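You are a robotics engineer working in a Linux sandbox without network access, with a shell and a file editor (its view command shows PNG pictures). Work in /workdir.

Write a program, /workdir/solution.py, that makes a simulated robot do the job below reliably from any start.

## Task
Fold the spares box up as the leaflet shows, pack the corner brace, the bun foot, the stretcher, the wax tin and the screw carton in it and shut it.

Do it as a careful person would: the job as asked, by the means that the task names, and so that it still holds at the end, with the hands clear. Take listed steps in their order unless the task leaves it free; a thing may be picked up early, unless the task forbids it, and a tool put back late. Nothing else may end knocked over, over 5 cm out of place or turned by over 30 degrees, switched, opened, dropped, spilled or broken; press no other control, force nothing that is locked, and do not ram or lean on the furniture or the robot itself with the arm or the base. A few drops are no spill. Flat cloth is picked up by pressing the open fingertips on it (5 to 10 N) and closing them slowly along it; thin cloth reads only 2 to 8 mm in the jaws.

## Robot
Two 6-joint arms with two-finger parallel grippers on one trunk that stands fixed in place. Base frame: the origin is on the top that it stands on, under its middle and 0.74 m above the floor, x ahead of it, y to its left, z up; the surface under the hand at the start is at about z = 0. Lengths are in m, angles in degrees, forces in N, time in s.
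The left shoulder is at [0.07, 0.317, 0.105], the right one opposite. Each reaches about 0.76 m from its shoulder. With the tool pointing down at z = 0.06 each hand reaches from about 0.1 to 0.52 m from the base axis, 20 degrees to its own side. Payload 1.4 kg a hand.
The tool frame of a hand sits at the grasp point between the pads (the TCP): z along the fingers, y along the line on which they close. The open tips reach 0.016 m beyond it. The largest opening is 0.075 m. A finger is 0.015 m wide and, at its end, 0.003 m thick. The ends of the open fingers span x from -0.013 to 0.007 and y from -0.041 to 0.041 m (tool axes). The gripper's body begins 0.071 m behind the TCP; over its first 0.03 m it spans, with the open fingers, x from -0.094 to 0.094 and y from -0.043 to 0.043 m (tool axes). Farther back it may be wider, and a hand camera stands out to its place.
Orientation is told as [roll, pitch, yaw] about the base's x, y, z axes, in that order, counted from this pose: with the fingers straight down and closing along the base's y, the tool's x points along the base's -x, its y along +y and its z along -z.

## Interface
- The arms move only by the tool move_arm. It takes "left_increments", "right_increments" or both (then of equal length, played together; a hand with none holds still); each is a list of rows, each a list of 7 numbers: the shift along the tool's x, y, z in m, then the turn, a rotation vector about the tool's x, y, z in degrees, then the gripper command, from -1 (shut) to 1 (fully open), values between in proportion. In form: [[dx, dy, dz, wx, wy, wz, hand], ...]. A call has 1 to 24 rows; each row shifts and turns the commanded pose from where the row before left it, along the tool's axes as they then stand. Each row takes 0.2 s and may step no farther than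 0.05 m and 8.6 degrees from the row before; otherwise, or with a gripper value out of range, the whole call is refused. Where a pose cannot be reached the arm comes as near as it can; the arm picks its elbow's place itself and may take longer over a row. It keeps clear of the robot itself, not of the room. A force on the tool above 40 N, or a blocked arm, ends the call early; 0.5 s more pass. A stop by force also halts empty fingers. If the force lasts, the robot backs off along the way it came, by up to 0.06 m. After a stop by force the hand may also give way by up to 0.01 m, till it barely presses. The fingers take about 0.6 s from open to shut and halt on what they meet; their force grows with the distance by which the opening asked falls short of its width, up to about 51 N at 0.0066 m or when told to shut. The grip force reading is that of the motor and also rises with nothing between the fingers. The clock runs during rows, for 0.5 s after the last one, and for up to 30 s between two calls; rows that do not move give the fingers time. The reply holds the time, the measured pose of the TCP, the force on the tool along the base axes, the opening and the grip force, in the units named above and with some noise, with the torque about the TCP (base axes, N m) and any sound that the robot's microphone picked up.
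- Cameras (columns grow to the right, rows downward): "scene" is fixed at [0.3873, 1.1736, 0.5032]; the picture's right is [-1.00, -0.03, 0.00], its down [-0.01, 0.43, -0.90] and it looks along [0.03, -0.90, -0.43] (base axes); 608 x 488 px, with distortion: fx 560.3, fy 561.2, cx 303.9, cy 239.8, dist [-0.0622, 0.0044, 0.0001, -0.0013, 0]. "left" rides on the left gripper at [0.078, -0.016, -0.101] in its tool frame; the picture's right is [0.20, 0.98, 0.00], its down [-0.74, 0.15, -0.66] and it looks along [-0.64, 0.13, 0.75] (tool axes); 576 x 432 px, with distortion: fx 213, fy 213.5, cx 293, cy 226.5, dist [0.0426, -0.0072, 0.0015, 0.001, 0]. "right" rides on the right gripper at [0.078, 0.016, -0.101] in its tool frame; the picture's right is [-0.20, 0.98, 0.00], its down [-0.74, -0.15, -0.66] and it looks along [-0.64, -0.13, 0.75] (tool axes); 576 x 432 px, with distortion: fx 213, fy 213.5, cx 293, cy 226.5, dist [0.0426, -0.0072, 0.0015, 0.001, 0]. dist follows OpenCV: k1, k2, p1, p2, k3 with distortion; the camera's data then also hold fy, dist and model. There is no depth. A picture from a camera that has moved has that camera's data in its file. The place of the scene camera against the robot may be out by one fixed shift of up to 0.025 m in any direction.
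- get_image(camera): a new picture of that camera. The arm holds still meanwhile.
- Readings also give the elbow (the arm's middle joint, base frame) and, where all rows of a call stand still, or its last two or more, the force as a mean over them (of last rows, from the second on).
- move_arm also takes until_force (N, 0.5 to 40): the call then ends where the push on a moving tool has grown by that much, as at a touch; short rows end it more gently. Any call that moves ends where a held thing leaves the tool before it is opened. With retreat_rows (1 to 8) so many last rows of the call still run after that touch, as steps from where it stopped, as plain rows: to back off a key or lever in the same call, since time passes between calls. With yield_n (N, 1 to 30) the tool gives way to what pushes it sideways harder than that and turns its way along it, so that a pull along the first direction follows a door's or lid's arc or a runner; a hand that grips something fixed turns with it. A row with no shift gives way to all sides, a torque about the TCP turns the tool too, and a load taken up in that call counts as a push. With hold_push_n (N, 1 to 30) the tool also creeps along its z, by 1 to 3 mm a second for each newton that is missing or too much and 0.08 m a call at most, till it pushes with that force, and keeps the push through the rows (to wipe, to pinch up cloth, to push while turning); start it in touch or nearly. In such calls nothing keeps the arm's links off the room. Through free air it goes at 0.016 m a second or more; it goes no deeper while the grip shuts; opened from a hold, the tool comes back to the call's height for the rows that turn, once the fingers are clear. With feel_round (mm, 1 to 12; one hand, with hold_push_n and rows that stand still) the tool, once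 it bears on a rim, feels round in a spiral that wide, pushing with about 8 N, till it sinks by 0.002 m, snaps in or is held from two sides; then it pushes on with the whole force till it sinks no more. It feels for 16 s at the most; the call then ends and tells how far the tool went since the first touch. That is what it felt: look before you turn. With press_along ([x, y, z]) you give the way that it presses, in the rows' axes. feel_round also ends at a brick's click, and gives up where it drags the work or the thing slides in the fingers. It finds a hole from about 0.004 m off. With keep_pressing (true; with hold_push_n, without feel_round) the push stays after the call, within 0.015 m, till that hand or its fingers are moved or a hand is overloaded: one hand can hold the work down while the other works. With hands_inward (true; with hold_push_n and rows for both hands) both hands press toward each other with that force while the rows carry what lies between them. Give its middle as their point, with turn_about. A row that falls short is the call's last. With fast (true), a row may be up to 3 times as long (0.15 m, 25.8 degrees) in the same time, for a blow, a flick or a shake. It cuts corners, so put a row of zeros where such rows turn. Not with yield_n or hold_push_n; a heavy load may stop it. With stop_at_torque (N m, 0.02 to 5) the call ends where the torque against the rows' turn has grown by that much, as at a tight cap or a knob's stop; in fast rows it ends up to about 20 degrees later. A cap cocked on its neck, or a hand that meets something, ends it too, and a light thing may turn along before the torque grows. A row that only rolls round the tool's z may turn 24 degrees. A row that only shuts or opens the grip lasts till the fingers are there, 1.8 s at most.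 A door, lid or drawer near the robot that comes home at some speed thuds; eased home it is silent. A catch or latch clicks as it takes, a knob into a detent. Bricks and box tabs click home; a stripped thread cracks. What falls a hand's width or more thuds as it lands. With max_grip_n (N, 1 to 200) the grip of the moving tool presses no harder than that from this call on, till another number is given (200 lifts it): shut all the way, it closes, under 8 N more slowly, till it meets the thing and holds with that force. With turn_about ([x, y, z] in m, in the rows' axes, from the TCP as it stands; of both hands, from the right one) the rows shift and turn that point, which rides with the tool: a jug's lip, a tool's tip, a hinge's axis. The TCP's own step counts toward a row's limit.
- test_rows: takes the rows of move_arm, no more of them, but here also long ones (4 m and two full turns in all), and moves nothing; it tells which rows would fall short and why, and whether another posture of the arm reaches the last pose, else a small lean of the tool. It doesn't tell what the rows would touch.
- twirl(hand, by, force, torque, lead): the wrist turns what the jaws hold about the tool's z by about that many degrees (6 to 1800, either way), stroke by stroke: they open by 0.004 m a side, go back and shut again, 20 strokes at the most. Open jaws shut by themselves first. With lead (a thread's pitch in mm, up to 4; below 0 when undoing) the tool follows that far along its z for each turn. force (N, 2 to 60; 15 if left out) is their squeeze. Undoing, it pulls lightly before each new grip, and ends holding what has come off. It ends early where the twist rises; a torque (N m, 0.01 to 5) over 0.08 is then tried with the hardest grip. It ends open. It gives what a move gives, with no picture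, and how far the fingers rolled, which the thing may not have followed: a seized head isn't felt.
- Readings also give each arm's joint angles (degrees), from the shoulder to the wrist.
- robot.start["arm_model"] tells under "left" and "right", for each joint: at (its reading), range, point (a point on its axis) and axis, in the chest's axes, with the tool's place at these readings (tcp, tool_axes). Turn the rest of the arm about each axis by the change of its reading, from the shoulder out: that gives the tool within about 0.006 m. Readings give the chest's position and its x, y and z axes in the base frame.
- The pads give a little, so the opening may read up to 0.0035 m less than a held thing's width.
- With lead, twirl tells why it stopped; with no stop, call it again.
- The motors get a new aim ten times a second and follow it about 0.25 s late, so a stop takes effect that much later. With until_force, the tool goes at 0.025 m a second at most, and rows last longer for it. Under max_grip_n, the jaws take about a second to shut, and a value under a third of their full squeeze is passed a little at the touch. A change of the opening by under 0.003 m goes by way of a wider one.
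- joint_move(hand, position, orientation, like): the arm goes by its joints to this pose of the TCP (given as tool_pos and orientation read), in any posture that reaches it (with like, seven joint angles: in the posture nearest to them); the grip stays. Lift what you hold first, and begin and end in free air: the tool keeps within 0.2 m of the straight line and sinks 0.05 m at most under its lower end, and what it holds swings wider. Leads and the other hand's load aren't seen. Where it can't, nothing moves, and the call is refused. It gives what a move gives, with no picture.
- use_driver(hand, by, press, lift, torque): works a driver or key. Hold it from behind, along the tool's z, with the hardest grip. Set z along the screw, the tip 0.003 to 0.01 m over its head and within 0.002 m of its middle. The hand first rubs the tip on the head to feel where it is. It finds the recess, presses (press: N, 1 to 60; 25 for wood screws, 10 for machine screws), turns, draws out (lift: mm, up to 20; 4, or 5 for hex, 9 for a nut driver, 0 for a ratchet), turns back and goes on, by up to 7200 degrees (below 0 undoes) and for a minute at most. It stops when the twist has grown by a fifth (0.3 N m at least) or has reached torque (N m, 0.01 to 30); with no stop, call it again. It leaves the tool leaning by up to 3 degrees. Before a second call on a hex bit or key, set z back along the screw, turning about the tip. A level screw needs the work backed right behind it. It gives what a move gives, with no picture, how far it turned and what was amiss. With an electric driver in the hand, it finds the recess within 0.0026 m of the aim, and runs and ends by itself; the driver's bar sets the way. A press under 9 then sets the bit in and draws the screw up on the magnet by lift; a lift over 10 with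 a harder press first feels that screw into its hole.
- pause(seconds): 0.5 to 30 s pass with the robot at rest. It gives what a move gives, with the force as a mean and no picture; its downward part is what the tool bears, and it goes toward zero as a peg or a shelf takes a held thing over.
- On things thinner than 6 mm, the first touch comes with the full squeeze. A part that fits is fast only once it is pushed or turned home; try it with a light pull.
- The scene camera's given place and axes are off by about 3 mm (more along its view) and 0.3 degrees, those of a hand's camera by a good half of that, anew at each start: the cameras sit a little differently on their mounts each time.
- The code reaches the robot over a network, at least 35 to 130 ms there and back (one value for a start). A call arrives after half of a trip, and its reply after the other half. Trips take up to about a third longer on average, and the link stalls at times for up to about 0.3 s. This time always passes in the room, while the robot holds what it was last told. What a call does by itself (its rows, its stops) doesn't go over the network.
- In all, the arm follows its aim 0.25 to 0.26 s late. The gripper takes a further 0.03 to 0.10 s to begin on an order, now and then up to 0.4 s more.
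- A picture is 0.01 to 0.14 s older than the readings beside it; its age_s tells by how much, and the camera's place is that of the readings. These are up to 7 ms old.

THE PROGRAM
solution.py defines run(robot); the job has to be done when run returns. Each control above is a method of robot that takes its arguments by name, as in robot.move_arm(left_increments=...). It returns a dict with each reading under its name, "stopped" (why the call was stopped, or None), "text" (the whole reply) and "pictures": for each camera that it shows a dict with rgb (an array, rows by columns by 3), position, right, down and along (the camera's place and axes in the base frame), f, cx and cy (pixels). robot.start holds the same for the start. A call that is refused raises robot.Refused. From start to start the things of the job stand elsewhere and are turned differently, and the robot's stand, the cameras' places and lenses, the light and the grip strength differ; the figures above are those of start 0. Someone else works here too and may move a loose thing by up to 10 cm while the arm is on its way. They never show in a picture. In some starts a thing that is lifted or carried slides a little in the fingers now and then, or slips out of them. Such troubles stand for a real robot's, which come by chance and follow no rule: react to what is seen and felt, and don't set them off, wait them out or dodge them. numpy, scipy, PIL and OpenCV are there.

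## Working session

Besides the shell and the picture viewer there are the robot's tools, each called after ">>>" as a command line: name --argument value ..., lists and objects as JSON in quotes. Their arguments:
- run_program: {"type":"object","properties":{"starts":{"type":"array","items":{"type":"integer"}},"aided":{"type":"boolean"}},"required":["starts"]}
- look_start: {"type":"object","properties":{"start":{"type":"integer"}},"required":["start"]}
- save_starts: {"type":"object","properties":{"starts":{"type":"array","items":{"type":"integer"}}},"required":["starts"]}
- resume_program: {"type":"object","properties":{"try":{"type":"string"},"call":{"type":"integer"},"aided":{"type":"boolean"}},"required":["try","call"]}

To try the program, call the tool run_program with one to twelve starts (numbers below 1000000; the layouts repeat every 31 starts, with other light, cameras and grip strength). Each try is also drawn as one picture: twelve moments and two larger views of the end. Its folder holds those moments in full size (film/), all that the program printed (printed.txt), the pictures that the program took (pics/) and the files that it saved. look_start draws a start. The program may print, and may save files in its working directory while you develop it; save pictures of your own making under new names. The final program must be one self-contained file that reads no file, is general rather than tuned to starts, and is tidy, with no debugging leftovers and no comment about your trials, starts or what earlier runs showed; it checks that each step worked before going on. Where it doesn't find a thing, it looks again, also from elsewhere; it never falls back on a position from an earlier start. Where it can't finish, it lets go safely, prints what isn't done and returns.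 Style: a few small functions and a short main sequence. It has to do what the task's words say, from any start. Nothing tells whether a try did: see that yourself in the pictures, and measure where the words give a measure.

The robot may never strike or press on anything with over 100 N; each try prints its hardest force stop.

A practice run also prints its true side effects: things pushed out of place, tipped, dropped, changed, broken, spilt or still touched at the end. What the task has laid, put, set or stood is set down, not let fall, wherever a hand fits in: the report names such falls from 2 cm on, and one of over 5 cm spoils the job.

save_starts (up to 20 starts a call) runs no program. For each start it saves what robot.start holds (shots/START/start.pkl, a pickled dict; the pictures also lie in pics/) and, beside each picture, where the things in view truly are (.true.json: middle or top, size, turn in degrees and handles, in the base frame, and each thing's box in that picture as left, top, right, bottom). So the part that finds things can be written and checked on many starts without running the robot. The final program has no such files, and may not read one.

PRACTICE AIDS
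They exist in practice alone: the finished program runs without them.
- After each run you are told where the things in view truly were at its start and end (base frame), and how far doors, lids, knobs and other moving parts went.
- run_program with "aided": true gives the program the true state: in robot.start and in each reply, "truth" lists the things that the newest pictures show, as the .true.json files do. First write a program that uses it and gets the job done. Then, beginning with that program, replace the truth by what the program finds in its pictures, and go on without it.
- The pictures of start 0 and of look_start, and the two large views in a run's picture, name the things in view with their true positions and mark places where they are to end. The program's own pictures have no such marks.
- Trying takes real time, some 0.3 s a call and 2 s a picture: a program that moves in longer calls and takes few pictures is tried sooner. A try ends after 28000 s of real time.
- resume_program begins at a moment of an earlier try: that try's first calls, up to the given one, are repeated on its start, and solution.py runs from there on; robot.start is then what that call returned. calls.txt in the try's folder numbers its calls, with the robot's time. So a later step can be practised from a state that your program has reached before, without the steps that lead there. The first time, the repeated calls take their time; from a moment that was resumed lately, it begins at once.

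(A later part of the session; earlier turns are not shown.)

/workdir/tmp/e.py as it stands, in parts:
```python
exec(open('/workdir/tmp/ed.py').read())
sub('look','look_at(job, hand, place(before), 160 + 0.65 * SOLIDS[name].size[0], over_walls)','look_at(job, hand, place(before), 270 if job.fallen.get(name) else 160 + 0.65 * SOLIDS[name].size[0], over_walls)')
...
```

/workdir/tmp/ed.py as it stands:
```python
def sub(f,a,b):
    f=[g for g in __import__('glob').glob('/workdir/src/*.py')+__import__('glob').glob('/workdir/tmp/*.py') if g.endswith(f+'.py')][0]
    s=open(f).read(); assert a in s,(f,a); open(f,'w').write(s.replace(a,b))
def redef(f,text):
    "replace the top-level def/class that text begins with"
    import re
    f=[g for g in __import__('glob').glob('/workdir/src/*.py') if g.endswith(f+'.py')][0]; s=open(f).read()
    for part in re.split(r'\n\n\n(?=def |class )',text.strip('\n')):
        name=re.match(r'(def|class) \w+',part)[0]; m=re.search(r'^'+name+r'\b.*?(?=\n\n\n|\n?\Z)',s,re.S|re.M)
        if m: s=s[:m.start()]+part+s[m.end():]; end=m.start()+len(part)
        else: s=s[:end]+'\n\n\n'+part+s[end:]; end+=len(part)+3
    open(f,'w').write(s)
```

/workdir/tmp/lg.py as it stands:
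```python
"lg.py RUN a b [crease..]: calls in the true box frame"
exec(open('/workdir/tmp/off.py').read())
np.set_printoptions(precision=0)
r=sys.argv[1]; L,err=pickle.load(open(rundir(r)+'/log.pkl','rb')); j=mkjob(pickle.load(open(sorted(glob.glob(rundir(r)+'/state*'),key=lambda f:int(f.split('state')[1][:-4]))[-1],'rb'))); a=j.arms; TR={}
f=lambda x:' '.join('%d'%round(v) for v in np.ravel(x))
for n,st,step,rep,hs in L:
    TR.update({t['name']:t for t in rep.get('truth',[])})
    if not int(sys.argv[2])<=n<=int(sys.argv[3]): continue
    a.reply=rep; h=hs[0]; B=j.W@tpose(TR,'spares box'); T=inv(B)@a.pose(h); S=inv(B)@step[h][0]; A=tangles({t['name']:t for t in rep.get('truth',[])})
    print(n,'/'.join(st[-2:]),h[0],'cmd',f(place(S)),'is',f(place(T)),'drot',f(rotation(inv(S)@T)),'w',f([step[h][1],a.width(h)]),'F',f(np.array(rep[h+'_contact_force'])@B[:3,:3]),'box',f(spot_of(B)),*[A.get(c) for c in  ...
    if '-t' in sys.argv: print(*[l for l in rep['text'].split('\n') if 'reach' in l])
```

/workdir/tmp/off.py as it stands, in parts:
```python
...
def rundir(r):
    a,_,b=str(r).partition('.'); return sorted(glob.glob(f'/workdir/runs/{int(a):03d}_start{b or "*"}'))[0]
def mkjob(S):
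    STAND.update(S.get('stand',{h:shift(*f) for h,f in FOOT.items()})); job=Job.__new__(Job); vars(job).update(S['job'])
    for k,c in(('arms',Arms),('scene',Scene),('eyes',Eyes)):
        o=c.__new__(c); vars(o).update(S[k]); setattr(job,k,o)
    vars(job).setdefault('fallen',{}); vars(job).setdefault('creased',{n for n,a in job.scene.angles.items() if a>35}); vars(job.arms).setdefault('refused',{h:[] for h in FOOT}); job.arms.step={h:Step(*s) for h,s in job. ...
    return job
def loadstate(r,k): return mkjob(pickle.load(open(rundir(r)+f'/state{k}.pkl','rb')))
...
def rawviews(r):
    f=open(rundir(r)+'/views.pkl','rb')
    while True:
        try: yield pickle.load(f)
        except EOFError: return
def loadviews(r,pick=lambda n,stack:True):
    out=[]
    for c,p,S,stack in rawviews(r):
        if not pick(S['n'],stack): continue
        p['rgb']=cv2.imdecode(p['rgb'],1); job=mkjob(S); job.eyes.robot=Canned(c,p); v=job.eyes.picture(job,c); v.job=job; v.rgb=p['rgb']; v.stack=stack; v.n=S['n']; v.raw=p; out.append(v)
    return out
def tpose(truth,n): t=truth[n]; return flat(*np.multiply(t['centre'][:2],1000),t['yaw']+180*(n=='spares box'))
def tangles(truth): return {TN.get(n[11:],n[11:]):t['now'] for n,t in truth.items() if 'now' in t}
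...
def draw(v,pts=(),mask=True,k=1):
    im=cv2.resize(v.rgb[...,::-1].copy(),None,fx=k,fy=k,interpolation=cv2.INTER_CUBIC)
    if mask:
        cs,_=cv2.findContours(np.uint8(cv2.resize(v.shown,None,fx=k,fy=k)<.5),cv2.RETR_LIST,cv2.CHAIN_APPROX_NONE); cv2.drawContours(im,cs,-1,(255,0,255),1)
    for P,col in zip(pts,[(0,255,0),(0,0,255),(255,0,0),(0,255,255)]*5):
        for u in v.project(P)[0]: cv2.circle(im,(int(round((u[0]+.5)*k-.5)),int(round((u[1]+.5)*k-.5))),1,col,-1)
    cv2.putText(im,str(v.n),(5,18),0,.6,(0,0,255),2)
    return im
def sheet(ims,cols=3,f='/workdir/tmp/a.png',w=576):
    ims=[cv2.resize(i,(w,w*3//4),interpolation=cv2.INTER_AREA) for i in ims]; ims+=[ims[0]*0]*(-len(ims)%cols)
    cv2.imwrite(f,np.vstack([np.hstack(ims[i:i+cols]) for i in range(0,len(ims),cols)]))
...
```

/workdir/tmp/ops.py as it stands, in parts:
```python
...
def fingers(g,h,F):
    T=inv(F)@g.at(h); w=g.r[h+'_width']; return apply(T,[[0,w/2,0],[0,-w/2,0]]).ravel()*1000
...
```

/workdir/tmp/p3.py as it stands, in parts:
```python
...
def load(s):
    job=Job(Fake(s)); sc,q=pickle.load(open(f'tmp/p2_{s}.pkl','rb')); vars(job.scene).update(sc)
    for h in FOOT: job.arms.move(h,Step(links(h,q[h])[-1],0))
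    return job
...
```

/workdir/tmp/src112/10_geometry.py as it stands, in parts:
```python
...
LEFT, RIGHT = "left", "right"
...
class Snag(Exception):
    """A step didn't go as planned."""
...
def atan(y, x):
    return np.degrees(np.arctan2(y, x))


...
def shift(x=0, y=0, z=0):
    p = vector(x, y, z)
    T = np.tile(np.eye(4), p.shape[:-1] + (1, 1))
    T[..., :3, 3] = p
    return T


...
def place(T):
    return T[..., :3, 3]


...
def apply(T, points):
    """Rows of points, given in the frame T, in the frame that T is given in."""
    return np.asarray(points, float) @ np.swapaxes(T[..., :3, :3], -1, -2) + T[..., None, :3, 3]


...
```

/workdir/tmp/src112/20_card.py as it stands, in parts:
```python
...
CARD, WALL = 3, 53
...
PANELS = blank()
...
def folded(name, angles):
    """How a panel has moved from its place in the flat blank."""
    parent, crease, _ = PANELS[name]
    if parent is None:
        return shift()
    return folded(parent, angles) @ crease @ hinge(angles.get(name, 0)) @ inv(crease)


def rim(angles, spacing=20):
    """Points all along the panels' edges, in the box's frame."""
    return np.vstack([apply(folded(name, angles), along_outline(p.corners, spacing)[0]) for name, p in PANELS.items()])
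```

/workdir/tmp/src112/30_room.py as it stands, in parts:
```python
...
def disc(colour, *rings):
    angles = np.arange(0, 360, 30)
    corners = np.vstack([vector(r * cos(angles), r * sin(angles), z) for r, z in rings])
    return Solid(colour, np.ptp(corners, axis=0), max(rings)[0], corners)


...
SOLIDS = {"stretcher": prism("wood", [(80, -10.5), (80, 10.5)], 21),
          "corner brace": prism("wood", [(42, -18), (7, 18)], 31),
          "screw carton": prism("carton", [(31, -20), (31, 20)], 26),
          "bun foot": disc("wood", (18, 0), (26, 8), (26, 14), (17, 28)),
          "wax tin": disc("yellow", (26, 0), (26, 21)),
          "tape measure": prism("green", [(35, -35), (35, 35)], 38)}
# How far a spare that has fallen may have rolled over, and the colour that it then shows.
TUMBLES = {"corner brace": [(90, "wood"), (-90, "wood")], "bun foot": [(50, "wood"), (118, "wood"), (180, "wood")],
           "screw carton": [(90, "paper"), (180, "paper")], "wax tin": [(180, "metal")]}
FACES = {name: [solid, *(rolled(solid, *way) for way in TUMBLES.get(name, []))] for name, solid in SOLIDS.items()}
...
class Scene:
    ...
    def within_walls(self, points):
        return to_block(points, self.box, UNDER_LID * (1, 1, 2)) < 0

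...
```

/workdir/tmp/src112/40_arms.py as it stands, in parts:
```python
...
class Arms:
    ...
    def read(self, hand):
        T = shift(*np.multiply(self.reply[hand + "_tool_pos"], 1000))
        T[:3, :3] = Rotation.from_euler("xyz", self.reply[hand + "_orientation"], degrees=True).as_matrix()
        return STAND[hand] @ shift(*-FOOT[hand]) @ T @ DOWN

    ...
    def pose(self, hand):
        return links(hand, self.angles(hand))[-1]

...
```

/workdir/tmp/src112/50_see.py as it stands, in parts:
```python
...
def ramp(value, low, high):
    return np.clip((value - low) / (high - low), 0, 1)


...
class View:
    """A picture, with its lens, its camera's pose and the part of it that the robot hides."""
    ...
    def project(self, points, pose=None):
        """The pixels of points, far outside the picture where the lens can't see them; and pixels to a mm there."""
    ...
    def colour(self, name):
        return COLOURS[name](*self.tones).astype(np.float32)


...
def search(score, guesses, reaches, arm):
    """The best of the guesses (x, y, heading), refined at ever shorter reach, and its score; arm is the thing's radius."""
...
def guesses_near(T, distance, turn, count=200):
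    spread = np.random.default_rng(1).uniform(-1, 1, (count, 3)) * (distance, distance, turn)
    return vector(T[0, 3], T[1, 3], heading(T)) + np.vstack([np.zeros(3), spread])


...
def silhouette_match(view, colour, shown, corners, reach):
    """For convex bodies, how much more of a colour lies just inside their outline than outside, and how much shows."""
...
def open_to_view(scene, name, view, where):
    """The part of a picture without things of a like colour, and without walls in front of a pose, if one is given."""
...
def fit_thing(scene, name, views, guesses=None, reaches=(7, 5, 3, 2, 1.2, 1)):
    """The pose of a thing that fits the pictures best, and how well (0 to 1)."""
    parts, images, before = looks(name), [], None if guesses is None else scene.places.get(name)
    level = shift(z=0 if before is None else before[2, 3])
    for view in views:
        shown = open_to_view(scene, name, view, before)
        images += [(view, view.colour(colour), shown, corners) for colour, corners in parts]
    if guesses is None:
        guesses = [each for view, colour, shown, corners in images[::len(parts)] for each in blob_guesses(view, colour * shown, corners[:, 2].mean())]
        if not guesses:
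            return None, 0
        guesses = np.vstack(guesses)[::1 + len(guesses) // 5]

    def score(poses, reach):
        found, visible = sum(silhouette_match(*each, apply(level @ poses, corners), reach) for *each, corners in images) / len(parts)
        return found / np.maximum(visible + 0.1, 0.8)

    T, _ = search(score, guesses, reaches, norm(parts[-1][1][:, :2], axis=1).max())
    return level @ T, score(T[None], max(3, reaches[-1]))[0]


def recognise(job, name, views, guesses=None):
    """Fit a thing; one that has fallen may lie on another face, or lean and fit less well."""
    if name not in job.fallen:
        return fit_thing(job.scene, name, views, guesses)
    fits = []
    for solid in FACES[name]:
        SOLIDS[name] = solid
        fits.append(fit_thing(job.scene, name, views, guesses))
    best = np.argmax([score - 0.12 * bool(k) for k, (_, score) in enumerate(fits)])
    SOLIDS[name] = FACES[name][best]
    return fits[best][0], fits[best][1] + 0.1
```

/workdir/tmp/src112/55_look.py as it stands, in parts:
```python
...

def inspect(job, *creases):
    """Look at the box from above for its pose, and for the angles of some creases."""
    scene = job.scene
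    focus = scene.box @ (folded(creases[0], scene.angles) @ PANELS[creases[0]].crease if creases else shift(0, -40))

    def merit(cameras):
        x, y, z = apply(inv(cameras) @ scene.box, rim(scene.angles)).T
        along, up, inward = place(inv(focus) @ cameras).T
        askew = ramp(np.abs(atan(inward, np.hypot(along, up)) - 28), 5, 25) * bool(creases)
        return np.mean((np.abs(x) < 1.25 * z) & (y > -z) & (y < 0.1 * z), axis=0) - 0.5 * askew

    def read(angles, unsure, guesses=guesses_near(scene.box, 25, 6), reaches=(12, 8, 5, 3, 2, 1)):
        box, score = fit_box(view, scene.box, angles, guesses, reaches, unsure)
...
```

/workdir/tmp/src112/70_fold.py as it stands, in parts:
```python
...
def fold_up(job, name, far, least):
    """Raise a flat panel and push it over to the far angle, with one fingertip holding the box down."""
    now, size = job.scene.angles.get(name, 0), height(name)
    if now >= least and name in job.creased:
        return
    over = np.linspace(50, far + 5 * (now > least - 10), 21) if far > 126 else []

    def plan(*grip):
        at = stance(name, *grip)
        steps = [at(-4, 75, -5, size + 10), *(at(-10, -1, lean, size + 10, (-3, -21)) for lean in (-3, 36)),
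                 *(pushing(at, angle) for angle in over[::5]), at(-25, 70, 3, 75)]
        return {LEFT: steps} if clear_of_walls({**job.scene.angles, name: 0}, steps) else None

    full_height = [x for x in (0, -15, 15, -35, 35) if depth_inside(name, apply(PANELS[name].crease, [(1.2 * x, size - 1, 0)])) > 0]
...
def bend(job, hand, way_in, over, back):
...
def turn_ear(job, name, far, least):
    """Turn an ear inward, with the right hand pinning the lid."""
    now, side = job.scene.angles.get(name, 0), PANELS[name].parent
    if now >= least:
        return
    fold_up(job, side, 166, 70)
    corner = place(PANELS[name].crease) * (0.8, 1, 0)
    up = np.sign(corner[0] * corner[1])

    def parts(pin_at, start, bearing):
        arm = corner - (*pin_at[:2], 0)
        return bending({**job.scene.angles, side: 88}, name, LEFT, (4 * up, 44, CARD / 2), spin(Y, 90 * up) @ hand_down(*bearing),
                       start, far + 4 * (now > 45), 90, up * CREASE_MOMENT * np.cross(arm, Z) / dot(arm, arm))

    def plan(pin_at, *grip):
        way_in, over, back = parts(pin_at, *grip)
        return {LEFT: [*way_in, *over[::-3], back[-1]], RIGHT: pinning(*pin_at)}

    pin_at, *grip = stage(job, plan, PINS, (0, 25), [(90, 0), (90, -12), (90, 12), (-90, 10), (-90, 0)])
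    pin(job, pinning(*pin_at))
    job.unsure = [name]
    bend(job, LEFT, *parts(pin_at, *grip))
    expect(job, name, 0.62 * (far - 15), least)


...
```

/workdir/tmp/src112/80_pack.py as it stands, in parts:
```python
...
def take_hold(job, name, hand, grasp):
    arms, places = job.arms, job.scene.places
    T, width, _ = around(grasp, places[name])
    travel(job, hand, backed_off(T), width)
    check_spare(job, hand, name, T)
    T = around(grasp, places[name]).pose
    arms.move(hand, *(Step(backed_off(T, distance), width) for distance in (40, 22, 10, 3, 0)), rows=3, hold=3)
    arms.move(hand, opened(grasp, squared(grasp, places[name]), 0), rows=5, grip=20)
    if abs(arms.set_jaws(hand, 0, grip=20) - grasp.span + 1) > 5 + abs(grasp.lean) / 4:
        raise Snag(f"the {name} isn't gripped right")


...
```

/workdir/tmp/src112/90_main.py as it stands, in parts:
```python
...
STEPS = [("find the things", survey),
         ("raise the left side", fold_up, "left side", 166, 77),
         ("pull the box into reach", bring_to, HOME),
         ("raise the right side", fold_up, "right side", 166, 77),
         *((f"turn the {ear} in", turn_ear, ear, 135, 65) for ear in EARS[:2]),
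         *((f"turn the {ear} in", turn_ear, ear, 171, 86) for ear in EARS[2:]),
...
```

View /workdir/tmp/a.png

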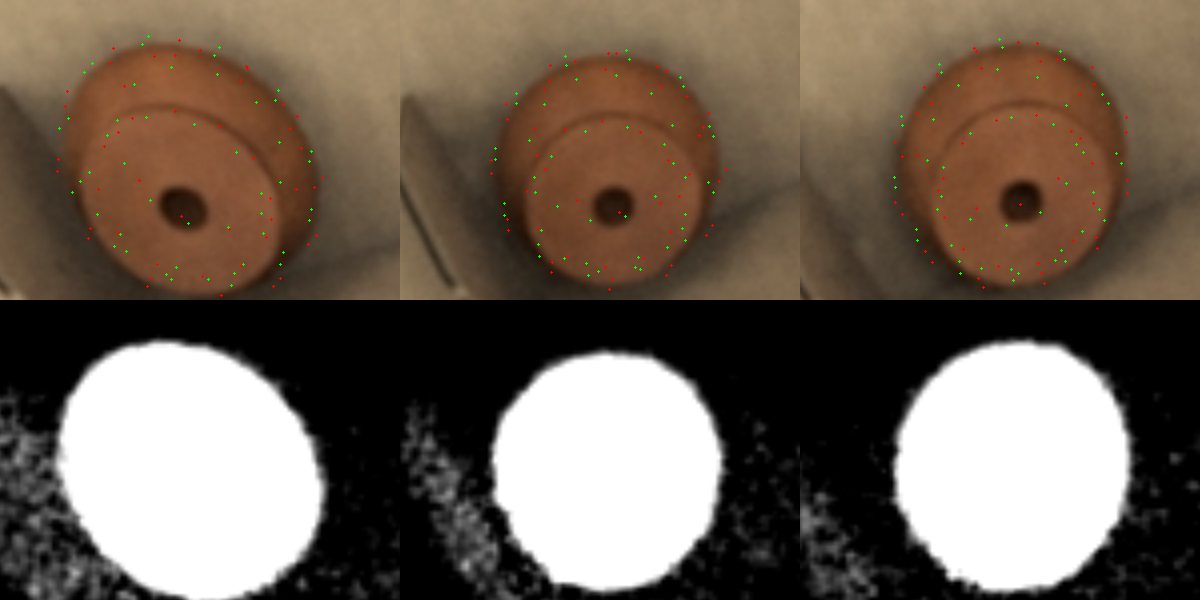

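```bash
cd /workdir && cat > tmp/e1.py <<'E'
exec(open('/workdir/tmp/off.py').read())
name='bun foot'; V=[]
for r in range(112,124):
    for v in loadviews(f'112.{r}',lambda n,s:'find_spare' in s or 'check_spare' in s):
        j=v.job; t=j.fresh.get(name)
        if not t or t['tilt']>3: continue
        T=shift(z=t['foot_top_z'][0]*1000)@j.W@tpose(j.fresh,name); p,sc=v.project(place(T))
        if norm(place(v.pose)-place(T))<290 and abs(p[0]-293)<70 and 90<p[1]<190:
            v.T=T; v.sh=open_to_view(j.scene,name,v,T); v.c=v.colour('wood'); v.tones=v.raw=v.rgb=v.job=None; v.r=r; V.append(v)
print(len(V)); pickle.dump([vars(v) for v in V],open('tmp/bun.pkl','wb'))
E
python3 tmp/e1.py; cat > tmp/e2.py <<'E'
exec(open('/workdir/tmp/off.py').read())
V=[]
for d in pickle.load(open('tmp/bun.pkl','rb')): v=View.__new__(View); vars(v).update(d); V.append(v)
def sc(solid,dz=0):
    out=[]
    for v in V[::2]:
        L=shift(z=v.T[2,3] if not dz else 0)
        def score(P,reach): f,s=silhouette_match(v,v.c,v.sh,apply(L@P,solid.corners),reach); return f/np.maximum(s+.1,.8)
        T,s=search(score,guesses_near(v.T,8,8),(4,2,1.2,1),26); out.append((s,score(T[None],3)[0],norm(place(T-v.T)[:2])))
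    return np.r_[np.mean(out,0),np.min(out,0)[:2]]
print('old z0',sc(SOLIDS['bun foot'],1))
for rings in [((18,0),(26,8),(26,14),(17,28)),((18,0),(26,8),(26,14),(18,28)),((18,0),(26,8),(26,14),(19,28)),((18,0),(26,8),(26,14),(20,28)),((18,0),(26,8),(26,14),(21,28)),((18,0),(26,6),(26,14),(19,28)),((18,0),(26,4),(26,14),(19,28)),((21,0),(26,6),(26,14),(19,28)),((23,0),(26,6),(26,12),(19,28)),((18,0),(26,8),(26,18),(19,28)),((18,0),(27,8),(27,14),(19,28))]:
    print(rings,sc(disc('wood',*rings)))
E
python3 tmp/e2.py
```

```text
95
old z0 [0.41 0.73 2.33 0.33 0.44]
((18, 0), (26, 8), (26, 14), (17, 28)) [0.45 0.79 1.77 0.36 0.44]
((18, 0), (26, 8), (26, 14), (18, 28)) [0.47 0.81 1.77 0.37 0.45]
((18, 0), (26, 8), (26, 14), (19, 28)) [0.51 0.83 1.81 0.38 0.47]
((18, 0), (26, 8), (26, 14), (20, 28)) [0.56 0.83 1.78 0.39 0.44]
((18, 0), (26, 8), (26, 14), (21, 28)) [0.59 0.83 1.72 0.4  0.47]
((18, 0), (26, 6), (26, 14), (19, 28)) [0.55 0.83 2.21 0.37 0.46]
((18, 0), (26, 4), (26, 14), (19, 28)) [0.57 0.83 2.77 0.38 0.45]
((21, 0), (26, 6), (26, 14), (19, 28)) [0.56 0.83 2.34 0.4  0.46]
((23, 0), (26, 6), (26, 12), (19, 28)) [0.51 0.8  2.72 0.33 0.45]
((18, 0), (26, 8), (26, 18), (19, 28)) [0.63 0.84 1.8  0.38 0.42]
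((18, 0), (27, 8), (27, 14), (19, 28)) [0.68 0.84 2.31 0.34 0.45]
```

```bash
cd /workdir && sed -i '/^print(.old z0/,$d' tmp/e2.py && cat >> tmp/e2.py <<'E'
for rings in [((19,0),(24,5),(26,11),(26,17),(24,23),(19,28)),((19,0),(24.5,4),(26,9),(26,16),(24,23),(19,28)),((20,0),(25,4),(26,9),(26,18),(24,24),(20,28)),((20,0),(26,7),(26,18),(20,28)),((20,0),(26,6),(26,20),(20,28)),((18,0),(26,7),(26,20),(19,28)),((20,0),(26,5),(26,22),(20,28)),((20,0),(26.5,7),(26.5,18),(20,28)),((20,0),(27,7),(27,18),(20,28))]:
    print(rings,sc(disc('wood',*rings)))
E
python3 tmp/e2.py
```

```text
((19, 0), (24, 5), (26, 11), (26, 17), (24, 23), (19, 28)) [0.62 0.84 1.77 0.4  0.44]
((19, 0), (24.5, 4), (26, 9), (26, 16), (24, 23), (19, 28)) [0.63 0.84 1.98 0.36 0.44]
((20, 0), (25, 4), (26, 9), (26, 18), (24, 24), (20, 28)) [0.65 0.84 2.11 0.34 0.43]
((20, 0), (26, 7), (26, 18), (20, 28)) [0.67 0.84 1.92 0.39 0.43]
((20, 0), (26, 6), (26, 20), (20, 28)) [0.66 0.84 2.06 0.37 0.41]
((18, 0), (26, 7), (26, 20), (19, 28)) [0.64 0.84 1.91 0.37 0.44]
((20, 0), (26, 5), (26, 22), (20, 28)) [0.58 0.83 2.33 0.35 0.43]
((20, 0), (26.5, 7), (26.5, 18), (20, 28)) [0.68 0.84 2.08 0.39 0.43]
((20, 0), (27, 7), (27, 18), (20, 28)) [0.61 0.84 2.29 0.37 0.43]
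```

```bash
cd /workdir && cat > tmp/e3.py <<'E'
exec(open('/workdir/tmp/ed.py').read())
sub('30_room','disc("wood", (18, 0), (26, 8), (26, 14), (17, 28))','disc("wood", (20, 0), (26, 7), (26, 18), (20, 28))')
sub('30_room','(118, "wood")','(120, "wood")')
sub('50_see','level = shift(z=0 if before is None else before[2, 3])','level = shift(z=0 if before is None else max(before[2, 3], CARD * scene.within_walls(place(before))))')
E
python3 tmp/e3.py; cat > tmp/e1.py <<'E'
exec(open('/workdir/tmp/off.py').read())
ims=[]
for v in loadviews('112.122',lambda n,s:n in(338,354,368,382,398)):
    j=v.job; name='bun foot'; before=j.scene.places[name]; out=[]
    for k,solid in enumerate(FACES[name]):
        SOLIDS[name]=solid
        T,s=fit_thing(j.scene,name,[v],np.vstack([guesses_near(before,r,180,3000) for r in(25,70)])); out.append((T,s,solid))
    print(v.n,[round(float(o[1]),2) for o in out])
for r,n0 in(('112.113',540),('112.123',670)):
    V=loadviews(r,lambda n,s:n>n0 and 'inspect' in s)[:4]; ims+=[draw(v,mask=False) for v in V]
    for v in V: A=tangles(v.job.fresh); print(r,v.n,[A.get(k) for k in('back wall','lid','left wing','right wing','flap')])
sheet(ims,4,w=440)
E
python3 tmp/e1.py
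```

```text
338 [0.86, 0.84, 0.79, 0.86]
354 [0.89, 0.87, 0.87, 0.9]
368 [0.9, 0.89, 0.89, 0.9]
382 [0.87, 0.84, 0.78, 0.87]
398 [0.9, 0.88, 0.87, 0.9]
112.113 543 [0.0, None, None, 93.5, None]
112.113 561 [0.0, None, None, 93.5, None]
112.113 570 [0.0, None, None, 93.5, None]
112.113 579 [0.0, None, None, 93.5, None]
112.123 672 [0.0, -0.0, None, 92.8, 99.4]
112.123 693 [6.4, 49.1, None, 92.9, None]
112.123 725 [8.9, 61.1, 14.1, 92.8, 94.4]
112.123 729 [9.0, 61.0, 14.1, 92.8, 92.5]
```

View /workdir/tmp/a.png

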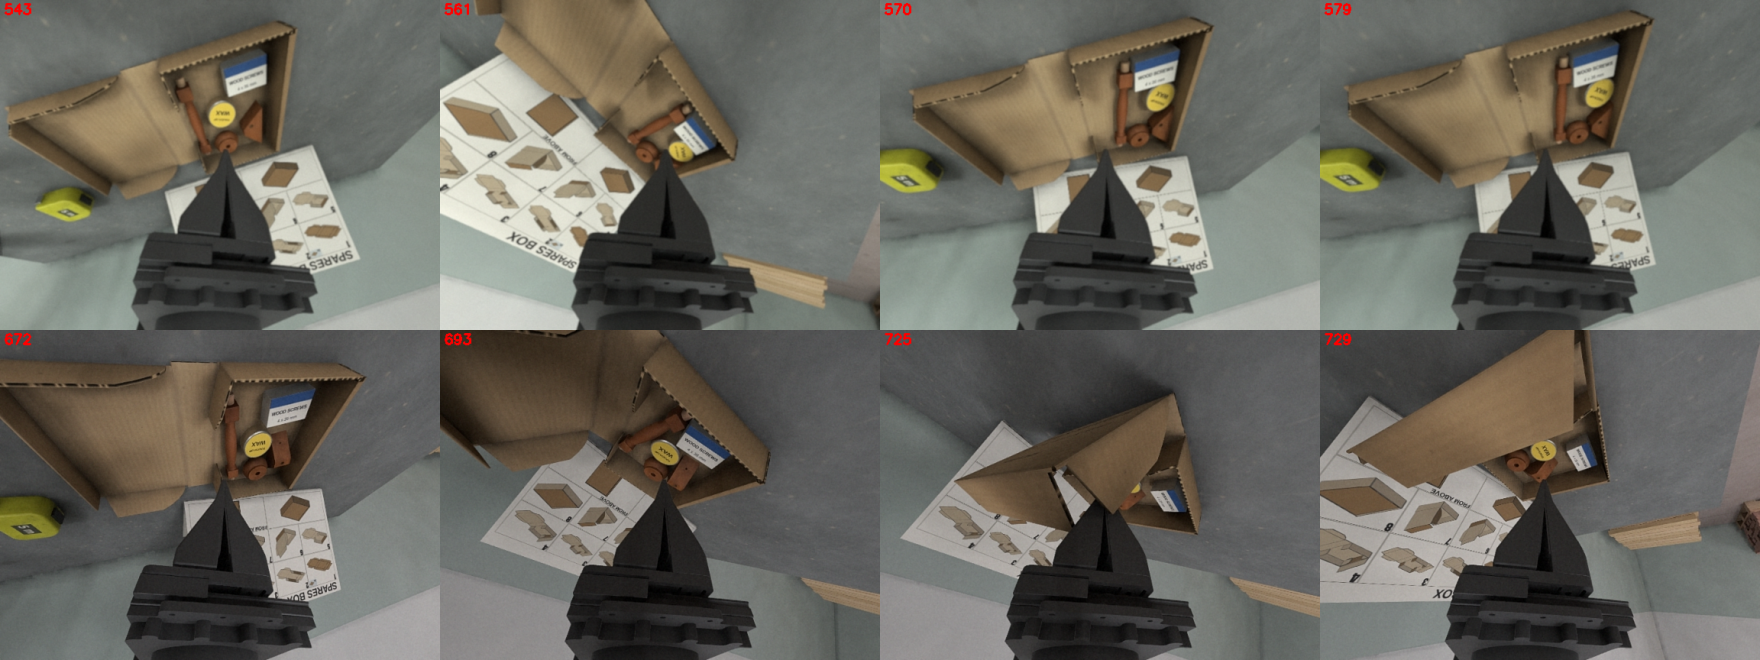

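```bash
cd /workdir && python3 tmp/lg.py 112.123 678 692 'back wall' lid 'left wing' | cut -c1-170; echo; python3 tmp/lg.py 112.113 548 558 'back wall' lid 'left wing' | cut -c1-170; echo; python3 tmp/lg.py 112.117 608 660 'back wall' lid 'left wing' | grep -v travel | cut -c1-170; tail -c 300 runs/112_start117*/printed.txt
```

```text
678 shut/travel r cmd 49 -324 75 is 90 -302 111 drot -3 6 20 w 0 0 F 0 1 1 box 276 217 4 None None 63.8
679 shut/travel r cmd 49 -324 75 is 50 -325 75 drot 0 0 0 w 0 0 F 0 0 1 box 276 217 4 None -0.0 63.7
680 shut l cmd -73 87 42 is -72 91 43 drot 0 0 2 w 0 9 F 0 0 1 box 273 225 3 None -0.5 63.7
681 shut r cmd 55 -233 70 is 54 -234 66 drot 0 0 0 w 0 0 F 1 -1 -2 box 273 225 3 -0.5 -0.3 63.7
682 shut l cmd -71 78 43 is -71 81 44 drot 0 0 0 w 0 9 F -1 2 0 box 273 221 4 None 14.1 63.7
683 shut r cmd 80 24 91 is 47 -133 140 drot 10 9 -94 w 75 0 F 1 -1 -1 box 273 220 5 None 72.3 63.7
684 shut r cmd 81 17 91 is 51 -72 160 drot 15 0 0 w 75 11 F -1 -3 0 box 272 227 5 None 87.4 63.7
685 shut r cmd 81 15 91 is 75 -53 158 drot 5 -1 0 w 75 75 F -1 -4 0 box 273 228 6 None 92.9 63.7
686 let_go l cmd -71 80 45 is -72 81 44 drot 0 0 0 w 0 9 F 0 0 1 box 273 228 5 None 93.0 63.7
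687 let_go r cmd 76 -52 158 is 73 -53 159 drot -1 0 0 w 75 75 F 0 -1 0 box 273 228 5 None 92.9 63.7
688 let_go/set_jaws l cmd -71 80 45 is -71 82 44 drot 0 0 0 w 29 29 F 0 1 0 box 273 228 5 None 93.0 63.7
689 let_go l cmd -72 81 115 is -71 81 113 drot 0 0 0 w 29 29 F 0 -1 0 box 273 228 5 None 93.0 63.7
690 park/travel r cmd 202 -430 288 is 203 -423 384 drot 1 -21 -7 w 0 0 F 0 -1 2 box 276 232 8 6.4 None None
691 park/travel r cmd 202 -430 288 is 203 -424 290 drot 0 -1 0 w 0 0 F 1 0 1 box 276 232 8 6.4 None None
692 look_at/travel l cmd -88 -19 122 is -87 -16 122 drot 0 0 0 w 0 0 F 0 0 0 box 276 232 8 6.4 49.1 None

548 shut/travel r cmd 49 -323 75 is 90 -302 111 drot -2 6 21 w 0 0 F 1 -2 0 box 275 217 5 None None 65.1
549 shut/travel r cmd 49 -323 75 is 49 -323 75 drot 0 0 0 w 0 0 F 0 0 -1 box 275 217 5 None -0.0 65.1
550 shut l cmd -74 89 42 is -73 91 43 drot 0 0 2 w 0 9 F 1 -1 0 box 274 225 4 None -0.5 65.0
551 shut r cmd 53 -232 70 is 53 -235 55 drot 0 0 0 w 0 0 F 0 0 -1 box 274 225 4 None -0.5 65.0
552 let_go l cmd -72 91 43 is -72 92 42 drot 0 0 0 w 0 9 F 0 -1 1 box 274 225 4 None -0.5 65.0
553 let_go r cmd 53 -235 55 is 52 -235 55 drot 0 0 0 w 0 0 F 1 -1 0 box 274 225 4 None -0.5 65.0
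554 let_go/set_jaws l cmd -73 93 43 is -73 93 42 drot 0 0 0 w 29 29 F 0 0 1 box 275 223 4 None 8.3 65.0
555 let_go l cmd -73 94 115 is -73 94 112 drot 0 0 -1 w 29 29 F 0 -2 0 box 275 223 4 None 8.2 65.0
556 let_go/set_jaws r cmd 54 -235 55 is 53 -235 55 drot 0 0 0 w 20 20 F -1 1 0 box 273 224 4 None 7.7 65.0
557 let_go r cmd 53 -238 115 is 53 -239 107 drot -1 0 0 w 20 20 F 0 0 -2 box 273 227 4 None 5.3 65.0
558 park/travel r cmd 123 -469 288 is 132 -351 228 drot -3 -10 -34 w 0 0 F 0 0 -1 box 288 244 16 0.0 None None

610 shut l cmd -71 82 43 is -69 81 46 drot 0 0 0 w 35 35 F 0 1 1 box 275 214 5 0.0 None None
611 shut/set_jaws l cmd -71 82 43 is -69 82 45 drot 0 0 0 w 0 9 F 1 1 0 box 275 214 5 0.0 None None
614 shut l cmd -72 91 42 is -70 84 45 drot -6 0 11 w 0 9 F 1 -1 0 box 275 218 4 None -0.5 63.6
615 let_go l cmd -71 82 45 is -70 83 45 drot 0 0 1 w 0 9 F 0 0 0 box 275 219 3 None -0.6 63.6
616 let_go r cmd 36 -328 76 is 36 -328 75 drot 0 0 0 w 0 0 F 0 0 0 box 275 219 3 None -0.6 63.6
617 let_go/set_jaws l cmd -70 82 45 is -69 81 45 drot 0 0 0 w 29 29 F 0 -1 0 box 274 219 3 None -0.5 63.6
618 let_go l cmd -69 83 115 is -69 82 114 drot 0 0 -1 w 29 29 F -1 0 0 box 274 219 3 None -0.5 63.6
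619 let_go/set_jaws r cmd 37 -328 76 is 37 -329 75 drot 0 0 0 w 20 20 F 0 -1 -1 box 274 219 3 None -0.5 63.6
620 let_go r cmd 37 -328 115 is 37 -329 113 drot 0 0 0 w 20 20 F 0 -1 -1 box 274 219 3 None -0.5 63.6
627 shut l cmd -72 81 43 is -73 81 45 drot 0 0 0 w 35 35 F 0 0 2 box 274 219 3 0.4 None None
628 shut/set_jaws l cmd -72 81 43 is -72 81 45 drot 0 0 0 w 0 9 F 0 1 0 box 274 219 3 0.3 None None
631 shut l cmd -75 87 42 is -74 90 44 drot -1 0 2 w 0 9 F 1 -2 -1 box 275 227 2 None -0.5 63.6
632 shut r cmd 53 -234 70 is 55 -234 68 drot 0 0 0 w 0 0 F 0 -1 1 box 275 227 2 -0.2 -0.1 63.6
633 shut l cmd -72 79 43 is -72 80 45 drot 0 0 0 w 0 9 F 0 2 0 box 274 222 3 None 12.2 63.6
634 shut r cmd 80 23 91 is 48 -131 147 drot 12 8 -94 w 75 0 F 0 -2 -1 box 274 222 4 None 11.0 63.5
635 shut r cmd 79 23 91 is 53 -65 158 drot 16 1 0 w 75 11 F -1 -1 1 box 275 223 4 None 10.7 63.5
636 shut r cmd 81 21 91 is 56 1 122 drot -4 1 1 w 75 75 F 3 -6 0 box 273 224 4 None 43.0 93.6
637 shut r cmd 80 20 91 is 64 18 102 drot -3 0 1 w 75 75 F -1 -6 2 box 273 226 4 None 57.7 91.8
638 shut l cmd -71 81 45 is -71 81 46 drot 0 0 0 w 13 13 F 0 1 0 box 275 228 6 None 57.4 86.9
639 shut l cmd -124 83 78 is -123 82 80 drot 0 0 0 w 13 13 F 1 1 0 box 275 228 6 None 57.5 86.9
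640 shut r cmd 24 -1 94 is 21 2 88 drot 4 3 22 w 0 0 F 0 2 4 box 275 233 8 90.5 68.4 87.2
641 shut r cmd 24 -1 94 is 23 -3 80 drot -2 0 0 w 0 0 F 0 0 0 box 275 233 8 90.5 71.7 87.3
642 shut/press_home r cmd 24 9 53 is 22 5 48 drot -2 0 0 w 0 0 F 0 -3 6 box 275 233 8 90.5 92.1 87.9
643 shut/press_home r cmd 23 -6 98 is 24 -4 94 drot 0 0 0 w 0 0 F 0 1 1 box 275 233 8 90.5 92.1 87.9
@438 [  46. -155.  100.] ~x
[carton26 1.00] [carton26 1.00] [carton26 1.01] |15@474 |16@483 LW=64 |17@508 INJ@534 fold_up+26 8/12 ~i
RW=95 RW=98 |18@551 FLA=72 ~the flap stands at only 72 degrees
FLA=97 |19@596 |20@606 INJ@614 shut+18 4/9 ~i
BW=2 LID=-3/None BW=86/90.5 LID=93 DONE 647 1578.3 cpu160
```

```bash
cd /workdir && cat > tmp/e1.py <<'E'
exec(open('/workdir/tmp/off.py').read())
for r in range(112,124):
    L,err=pickle.load(open(rundir(f'112.{r}')+'/log.pkl','rb')); last={}; out=[]
    try: n0=loadstate(f'112.{r}',8).n
    except: continue
    for n,st,step,rep,hs in L:
        A=tangles({t['name']:t for t in rep.get('truth',[])})
        for k in('left back ear','right back ear','left side','right side'):
            if k in A and n>n0 and abs(A[k]-last.get(k,0))>2: last[k]=A[k]; out.append(f"{n}:{'/'.join(st[-1:])}:{k[0]}{k.split()[1][0]}={A[k]:.0f}") if 'ear' in k else 0
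    print(r,*out)
E
python3 tmp/e1.py; head -c 900 runs/112_start123*/printed.txt
```

```text
112 234:travel:rb=90 235:travel:lb=88 700:shut:lb=90
113 217:travel:rb=90 218:travel:lb=93 608:press_home:lb=89 667:travel:rb=159 671:set_jaws:rb=156 672:let_go:rb=145 673:travel:rb=95 675:travel:rb=110 677:carry_box:rb=152 678:set_jaws:rb=102
114 281:travel:lb=90 281:travel:rb=91
115 213:travel:lb=90 213:travel:rb=90
116 206:travel:lb=90 206:travel:rb=91
117 228:travel:rb=91 229:travel:lb=90
118 247:travel:lb=90 247:travel:rb=90
119 212:travel:rb=91 213:travel:lb=90
120 247:travel:rb=91 248:travel:lb=90
121 206:travel:rb=91 207:travel:lb=90
122 209:travel:rb=91 210:travel:lb=90 331:travel:lb=87 375:let_go:lb=83 377:set_jaws:lb=71 386:take_hold:lb=78 387:take_hold:lb=93 388:set_jaws:lb=120 391:set_jaws:lb=108 392:let_go:lb=95
123 238:travel:lb=90 238:travel:rb=90 513:take_hold:lb=102 513:take_hold:rb=79 514:set_jaws:rb=77 515:carry_spare:rb=69 516:travel:rb=47 517:set_down:lb=119 517:set_down:rb=76 518:set_down:lb=93 684:shut:lb=91 690:travel:rb=95 704:shut:rb=135 705:shut:lb=88 709:shut:rb=167 711:press_home:lb=91 712:press_home:rb=170 713:press_home:rb=167 721:press_home:rb=162 722:travel:rb=109 734:carry_box:rb=105 791:press_home:rb=135 797:press_home:rb=103 810:carry_box:lb=88
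|0@0 |1@62 INJ@87 lever+17 16/24 ~i
LS=68 LS=84 |2@105 ~it slipped from the fingers
[wood31 1.01] [wood31 1.01] [wood31 0.93] DROP CB@135 [170. 201. 105.] ~x
|3@149 RS=83 |4@183 LFE=80 |5@199 RFE=78/None |6@210 LBE=89 |7@226 RBE=91 |8@237 IW=50 |9@272 !297 ['heard: click, click']
INJ@297 seat_tabs+12 8/11 FW=88 |10@302 <corner brace 304 err[-2. -3.] 179 s0.97 t90> [wood36 0.97] [wood36 0.98] <corner brace 306 err[-1. -2.] -180 s0.99 t90> [wood36 0.99] <corner brace 321 err[-0. -2.] 179 s0.98 t90> |11@323 ~the bun foot has moved
|12@355 <stretcher 357 err[3. 8.] -1 s0.70 t0> |13@389 |14@413 DROP SC@446 [-26.  24.  92.] ~x
<screw carton 454 err[ 3. -6.] 7 s0.90 t18> [carton26 0.90] <corner brace 489 err[ 0. -1.] -179 s0.88 t90> <corner brace 504 err[ 0. -0.] 177 s0.92 t90> |15@542 ~the box has moved
|16@559 LW=63 |17@589 INJ@596 lever+13 16/17 ~i
RW=19 RW=93 |18@629 FLA=98 |19@663 |20@672 
```

```bash
cd /workdir && cat > tmp/e3.py <<'E'
exec(open('/workdir/tmp/ed.py').read())
sub('55_look','''def inspect(job, *creases):''','''def in_sight(cameras, points):
    """For poses of a hand's camera, the share of the points that it shows beside the shut fingers."""
    x, y, z = apply(inv(cameras), points).T
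    return np.mean((np.abs(x) < 1.25 * z) & (y > -z) & (y < np.minimum(0.1 * z, 1.3 * np.abs(x) - 0.27 * z)), axis=0)


def inspect(job, *creases):''')
sub('55_look','''        x, y, z = apply(inv(cameras) @ scene.box, rim(scene.angles)).T
''','''        swept = [apply(folded(name, {**scene.angles, name: angle}), PANELS[name].corners) for name in creases or ["floor"] for angle in (0, 50, 100)]
''')
sub('55_look','''        return np.mean((np.abs(x) < 1.25 * z) & (y > -z) & (y < 0.1 * z), axis=0) - 0.5 * askew''',
'''        return sum(in_sight(inv(scene.box) @ cameras, points) for points in (rim(scene.angles), np.vstack(swept))) - 0.6 * askew''')
sub('70_fold','''    if now >= least:
        return
    fold_up(job, side''','''    if now >= least and name in job.creased:
        return
    fold_up(job, side''')
sub('70_fold','''    bend(job, LEFT, *parts(pin_at, *grip))
''','''    bend(job, LEFT, *parts(pin_at, *grip))
    job.creased.add(name)
''')
E
python3 tmp/e3.py; cat > tmp/e1.py <<'E'
exec(open('/workdir/tmp/off.py').read())
class Stop(Exception): pass
def travel(job,hand,T,w): raise Stop(T)
for r in('112.116','112.118'):
  for c,p,S,stack in rawviews(r):
    if 'inspect' not in stack: continue
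    j=mkjob(S); k=max(k for k in range(21) if __import__('os').path.exists(rundir(r)+f'/state{k}.pkl') and pickle.load(open(rundir(r)+f'/state{k}.pkl','rb'))['n']<S['n'])
    cr=j.unsure or ([STEPS[k][2]] if STEPS[k][1] in(fold_up,turn_ear) and 'expect' in stack else ['front wall'] if 'expect' in stack else [])
    if not cr or (r=='112.118' and not j.unsure) or S['n']>300 and r=='112.118': continue
    old=j.arms.pose(LEFT); L=[e for e in pickle.load(open(rundir(r)+'/log.pkl','rb'))[0] if e[0]<S['n'] and 'look_at' not in e[1]][-1]; j.arms.reply=L[3]
    try: inspect(j,*cr)
    except Stop as e: new=e.args[0]
    sc=j.scene; focus=sc.box@folded(cr[0],sc.angles)@PANELS[cr[0]].crease
    sw=np.vstack([apply(folded(name, {**sc.angles, name: angle}), PANELS[name].corners) for name in cr for angle in (0, 50, 100)])
    C=np.array([old,new])@j.eyes.mount[LEFT]; al,up,inw=place(inv(focus)@C).T
    print(S['n'],cr,'steep',-C[:,2,2],'ask',atan(inw,np.hypot(al,up)).round(),'sw',in_sight(inv(sc.box)@C,sw),'rim',in_sight(inv(sc.box)@C,rim(sc.angles)))
E
python3 tmp/e1.py
```

```text
85 ['left side'] steep [0.43 0.19] ask [39. 33.] sw [1. 1.] rim [0.62 0.74]
107 ['left side'] steep [0.66 0.67] ask [23. 23.] sw [1. 1.] rim [0.48 0.54]
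151 ['right side'] steep [0.7  0.53] ask [21. 23.] sw [0.5  0.83] rim [0.5  0.38]
167 ['left front ear'] steep [0.69 0.67] ask [30. 30.] sw [0.27 1.  ] rim [0.5  0.49]
178 ['right front ear'] steep [0.6 0.6] ask [25. 25.] sw [1. 1.] rim [0.78 0.77]
194 ['left back ear'] steep [0.66 0.4 ] ask [18. 24.] sw [0.93 1.  ] rim [0.44 0.46]
205 ['right back ear'] steep [0.66 0.47] ask [19. 18.] sw [1. 1.] rim [0.73 0.89]
237 ['inner wall'] steep [0.42 0.42] ask [36. 36.] sw [0.92 0.92] rim [0.7 0.7]
255 ['front wall', 'inner wall'] steep [0.34 0.34] ask [41. 41.] sw [1. 1.] rim [0.91 0.91]
285 ['front wall'] steep [0.62 0.61] ask [22. 22.] sw [0.92 0.92] rim [0.74 0.74]
619 ['left wing'] steep [0.11 0.08] ask [32. 29.] sw [1. 1.] rim [0.76 0.93]
636 ['left wing'] steep [0.4  0.38] ask [30. 32.] sw [0.67 1.  ] rim [0.71 0.69]
666 ['right wing'] steep [0.69 0.57] ask [22. 25.] sw [1. 1.] rim [0.76 0.78]
700 ['flap'] steep [0.11 0.11] ask [30. 29.] sw [1. 1.] rim [1. 1.]
711 ['flap'] steep [0.48 0.62] ask [18. 10.] sw [0.58 1.  ] rim [0.8  0.83]
739 ['back wall', 'lid'] steep [0.57 0.58] ask [27. 27.] sw [0.83 0.88] rim [0.75 0.75]
762 ['back wall', 'lid'] steep [0.58 0.58] ask [24. 24.] sw [0.88 0.88] rim [0.77 0.77]
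87 ['left side'] steep [0.42 0.33] ask [36. 36.] sw [0.92 1.  ] rim [0.63 0.73]
173 ['right side'] steep [0.34 0.25] ask [35. 35.] sw [1. 1.] rim [0.62 0.7 ]
220 ['right front ear'] steep [0.8 0.4] ask [21. 26.] sw [0.27 1.  ] rim [0.48 0.42]
298 ['front wall', 'inner wall'] steep [0.46 0.34] ask [41. 41.] sw [1. 1.] rim [0.88 0.91]
```

```bash
cd /workdir && cp tmp/src112/55_look.py src/55_look.py && cat > tmp/e3.py <<'E'
exec(open('/workdir/tmp/ed.py').read())
sub('55_look','''        along, up, inward = place(inv(focus) @ cameras).T
        askew = ramp(np.abs(atan(inward, np.hypot(along, up)) - 28), 5, 25) * bool(creases)
        return np.mean((np.abs(x) < 1.25 * z) & (y > -z) & (y < 0.1 * z), axis=0) - 0.5 * askew
''','''        along, up, inward = place(inv(focus) @ cameras).T
        askew = ramp(np.abs(atan(inward, np.hypot(along, up)) - 28), 5, 25) * bool(creases)
        hidden = sum(behind_fingers(scene, cameras, name) for name in creases)
        return np.mean((np.abs(x) < 1.25 * z) & (y > -z) & (y < 0.1 * z), axis=0) - 0.5 * askew - 0.6 * hidden
''')
sub('55_look','''def inspect(job, *creases):''','''def behind_fingers(scene, cameras, name):
    """For poses of a hand's camera, how much of a panel's sweep the shut fingers hide."""
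    swept = [apply(folded(name, {**scene.angles, name: angle}), PANELS[name].corners) for angle in (0, 50, 100)]
    x, y, z = apply(inv(cameras) @ scene.box, np.vstack(swept)).T
    return np.mean(y > 1.3 * np.abs(x) - 0.27 * z, axis=0)


def inspect(job, *creases):''')
sub('50_see','''    best = np.argmax([score - 0.12 * bool(k) for k, (_, score) in enumerate(fits)])
''','''    doubts = [bool(k) + job.tried.count((name, solid.size[2])) for k, solid in enumerate(FACES[name])]
    best = np.argmax([score - 0.12 * doubt for (_, score), doubt in zip(fits, doubts)])
''')
sub('50_see','''"""Fit a thing; one that has fallen may lie on another face, or lean and fit less well."""''','''"""Fit a thing. One that has fallen may lean and fit less well, or lie on another face; a failed grip speaks against a face."""''')
sub('80_pack','''        raise Snag(f"the {name} isn't gripped right")''','''        job.tried.append((name, SOLIDS[name].size[2]))
        raise Snag(f"the {name} isn't gripped right")''')
E
python3 tmp/e3.py; sed -i "s/'sw',in_sight.*/'hid',behind_fingers(sc,C,cr[0]))/" tmp/e1.py; python3 tmp/e1.py;  python3 tmp/lg.py 112.123 508 520 'left back ear' 'right back ear' | cut -c1-150
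```

```text
85 ['left side'] steep [0.43 0.43] ask [39. 39.] hid [0. 0.]
107 ['left side'] steep [0.66 0.66] ask [23. 23.] hid [0. 0.]
151 ['right side'] steep [0.7  0.57] ask [ 21. -15.] hid [0.5 0. ]
167 ['left front ear'] steep [0.69 0.8 ] ask [30. 32.] hid [0.73 0.  ]
178 ['right front ear'] steep [0.6 0.6] ask [25. 25.] hid [0. 0.]
194 ['left back ear'] steep [0.66 0.71] ask [ 18. -19.] hid [0.07 0.  ]
205 ['right back ear'] steep [0.66 0.66] ask [19. 19.] hid [0. 0.]
237 ['inner wall'] steep [0.42 0.42] ask [36. 36.] hid [0.08 0.08]
255 ['front wall', 'inner wall'] steep [0.34 0.34] ask [41. 41.] hid [0. 0.]
285 ['front wall'] steep [0.62 0.61] ask [22. 22.] hid [0.08 0.08]
619 ['left wing'] steep [0.11 0.11] ask [32. 32.] hid [0. 0.]
636 ['left wing'] steep [0.4  0.39] ask [30. 29.] hid [0. 0.]
666 ['right wing'] steep [0.69 0.69] ask [22. 22.] hid [0. 0.]
700 ['flap'] steep [0.11 0.11] ask [30. 29.] hid [0. 0.]
711 ['flap'] steep [0.48 0.47] ask [18. 18.] hid [0. 0.]
739 ['back wall', 'lid'] steep [0.57 0.58] ask [27. 34.] hid [0. 0.]
762 ['back wall', 'lid'] steep [0.58 0.58] ask [24. 32.] hid [0. 0.]
87 ['left side'] steep [0.42 0.43] ask [36. 36.] hid [0.08 0.08]
173 ['right side'] steep [0.34 0.33] ask [35. 34.] hid [0. 0.]
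220 ['right front ear'] steep [0.8  0.64] ask [21. 14.] hid [0.73 0.  ]
298 ['front wall', 'inner wall'] steep [0.46 0.45] ask [41. 41.] hid [0. 0.]
510 take_hold/travel l cmd 11 -52 67 is 12 -51 67 drot 0 0 0 w 45 45 F -1 -1 -1 box 265 204 -2 89.8 90.2
512 carry_spare/take_hold l cmd 36 -65 12 is 37 -65 14 drot 0 0 0 w 45 45 F -1 0 0 box 265 204 -2 90.0 90.2
513 carry_spare/take_hold l cmd 34 -68 9 is 36 -63 11 drot -1 0 1 w 21 24 F 0 0 2 box 265 207 -1 101.6 79.4
514 take_hold/set_jaws l cmd 33 -69 9 is 37 -63 12 drot -1 -1 1 w 0 23 F 1 -1 1 box 266 207 -1 100.3 77.1
515 transfer/carry_spare l cmd 32 -58 45 is 35 -55 43 drot -1 0 1 w 0 20 F 1 1 -2 box 256 207 -5 103.0 69.1
516 set_down/travel l cmd 30 -59 81 is 27 -57 75 drot 0 1 0 w 0 19 F -2 0 -3 box 275 195 -9 99.6 47.0
517 carry_spare/set_down l cmd 35 -57 21 is 41 -44 28 drot -2 -2 2 w 0 19 F -1 0 2 box 275 192 -10 118.8 75.9
518 carry_spare/set_down l cmd 33 -56 9 is 36 -51 11 drot -1 -1 0 w 0 17 F 0 0 -1 box 277 191 -10 93.2 76.2
519 set_down/set_jaws l cmd 33 -56 9 is 35 -55 11 drot 0 0 0 w 17 18 F 1 2 0 box 277 191 -10 93.2 76.2
520 carry_spare/set_down l cmd 33 -56 10 is 34 -55 11 drot 0 0 0 w 30 30 F 0 0 0 box 277 191 -10 93.2 76.2
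```

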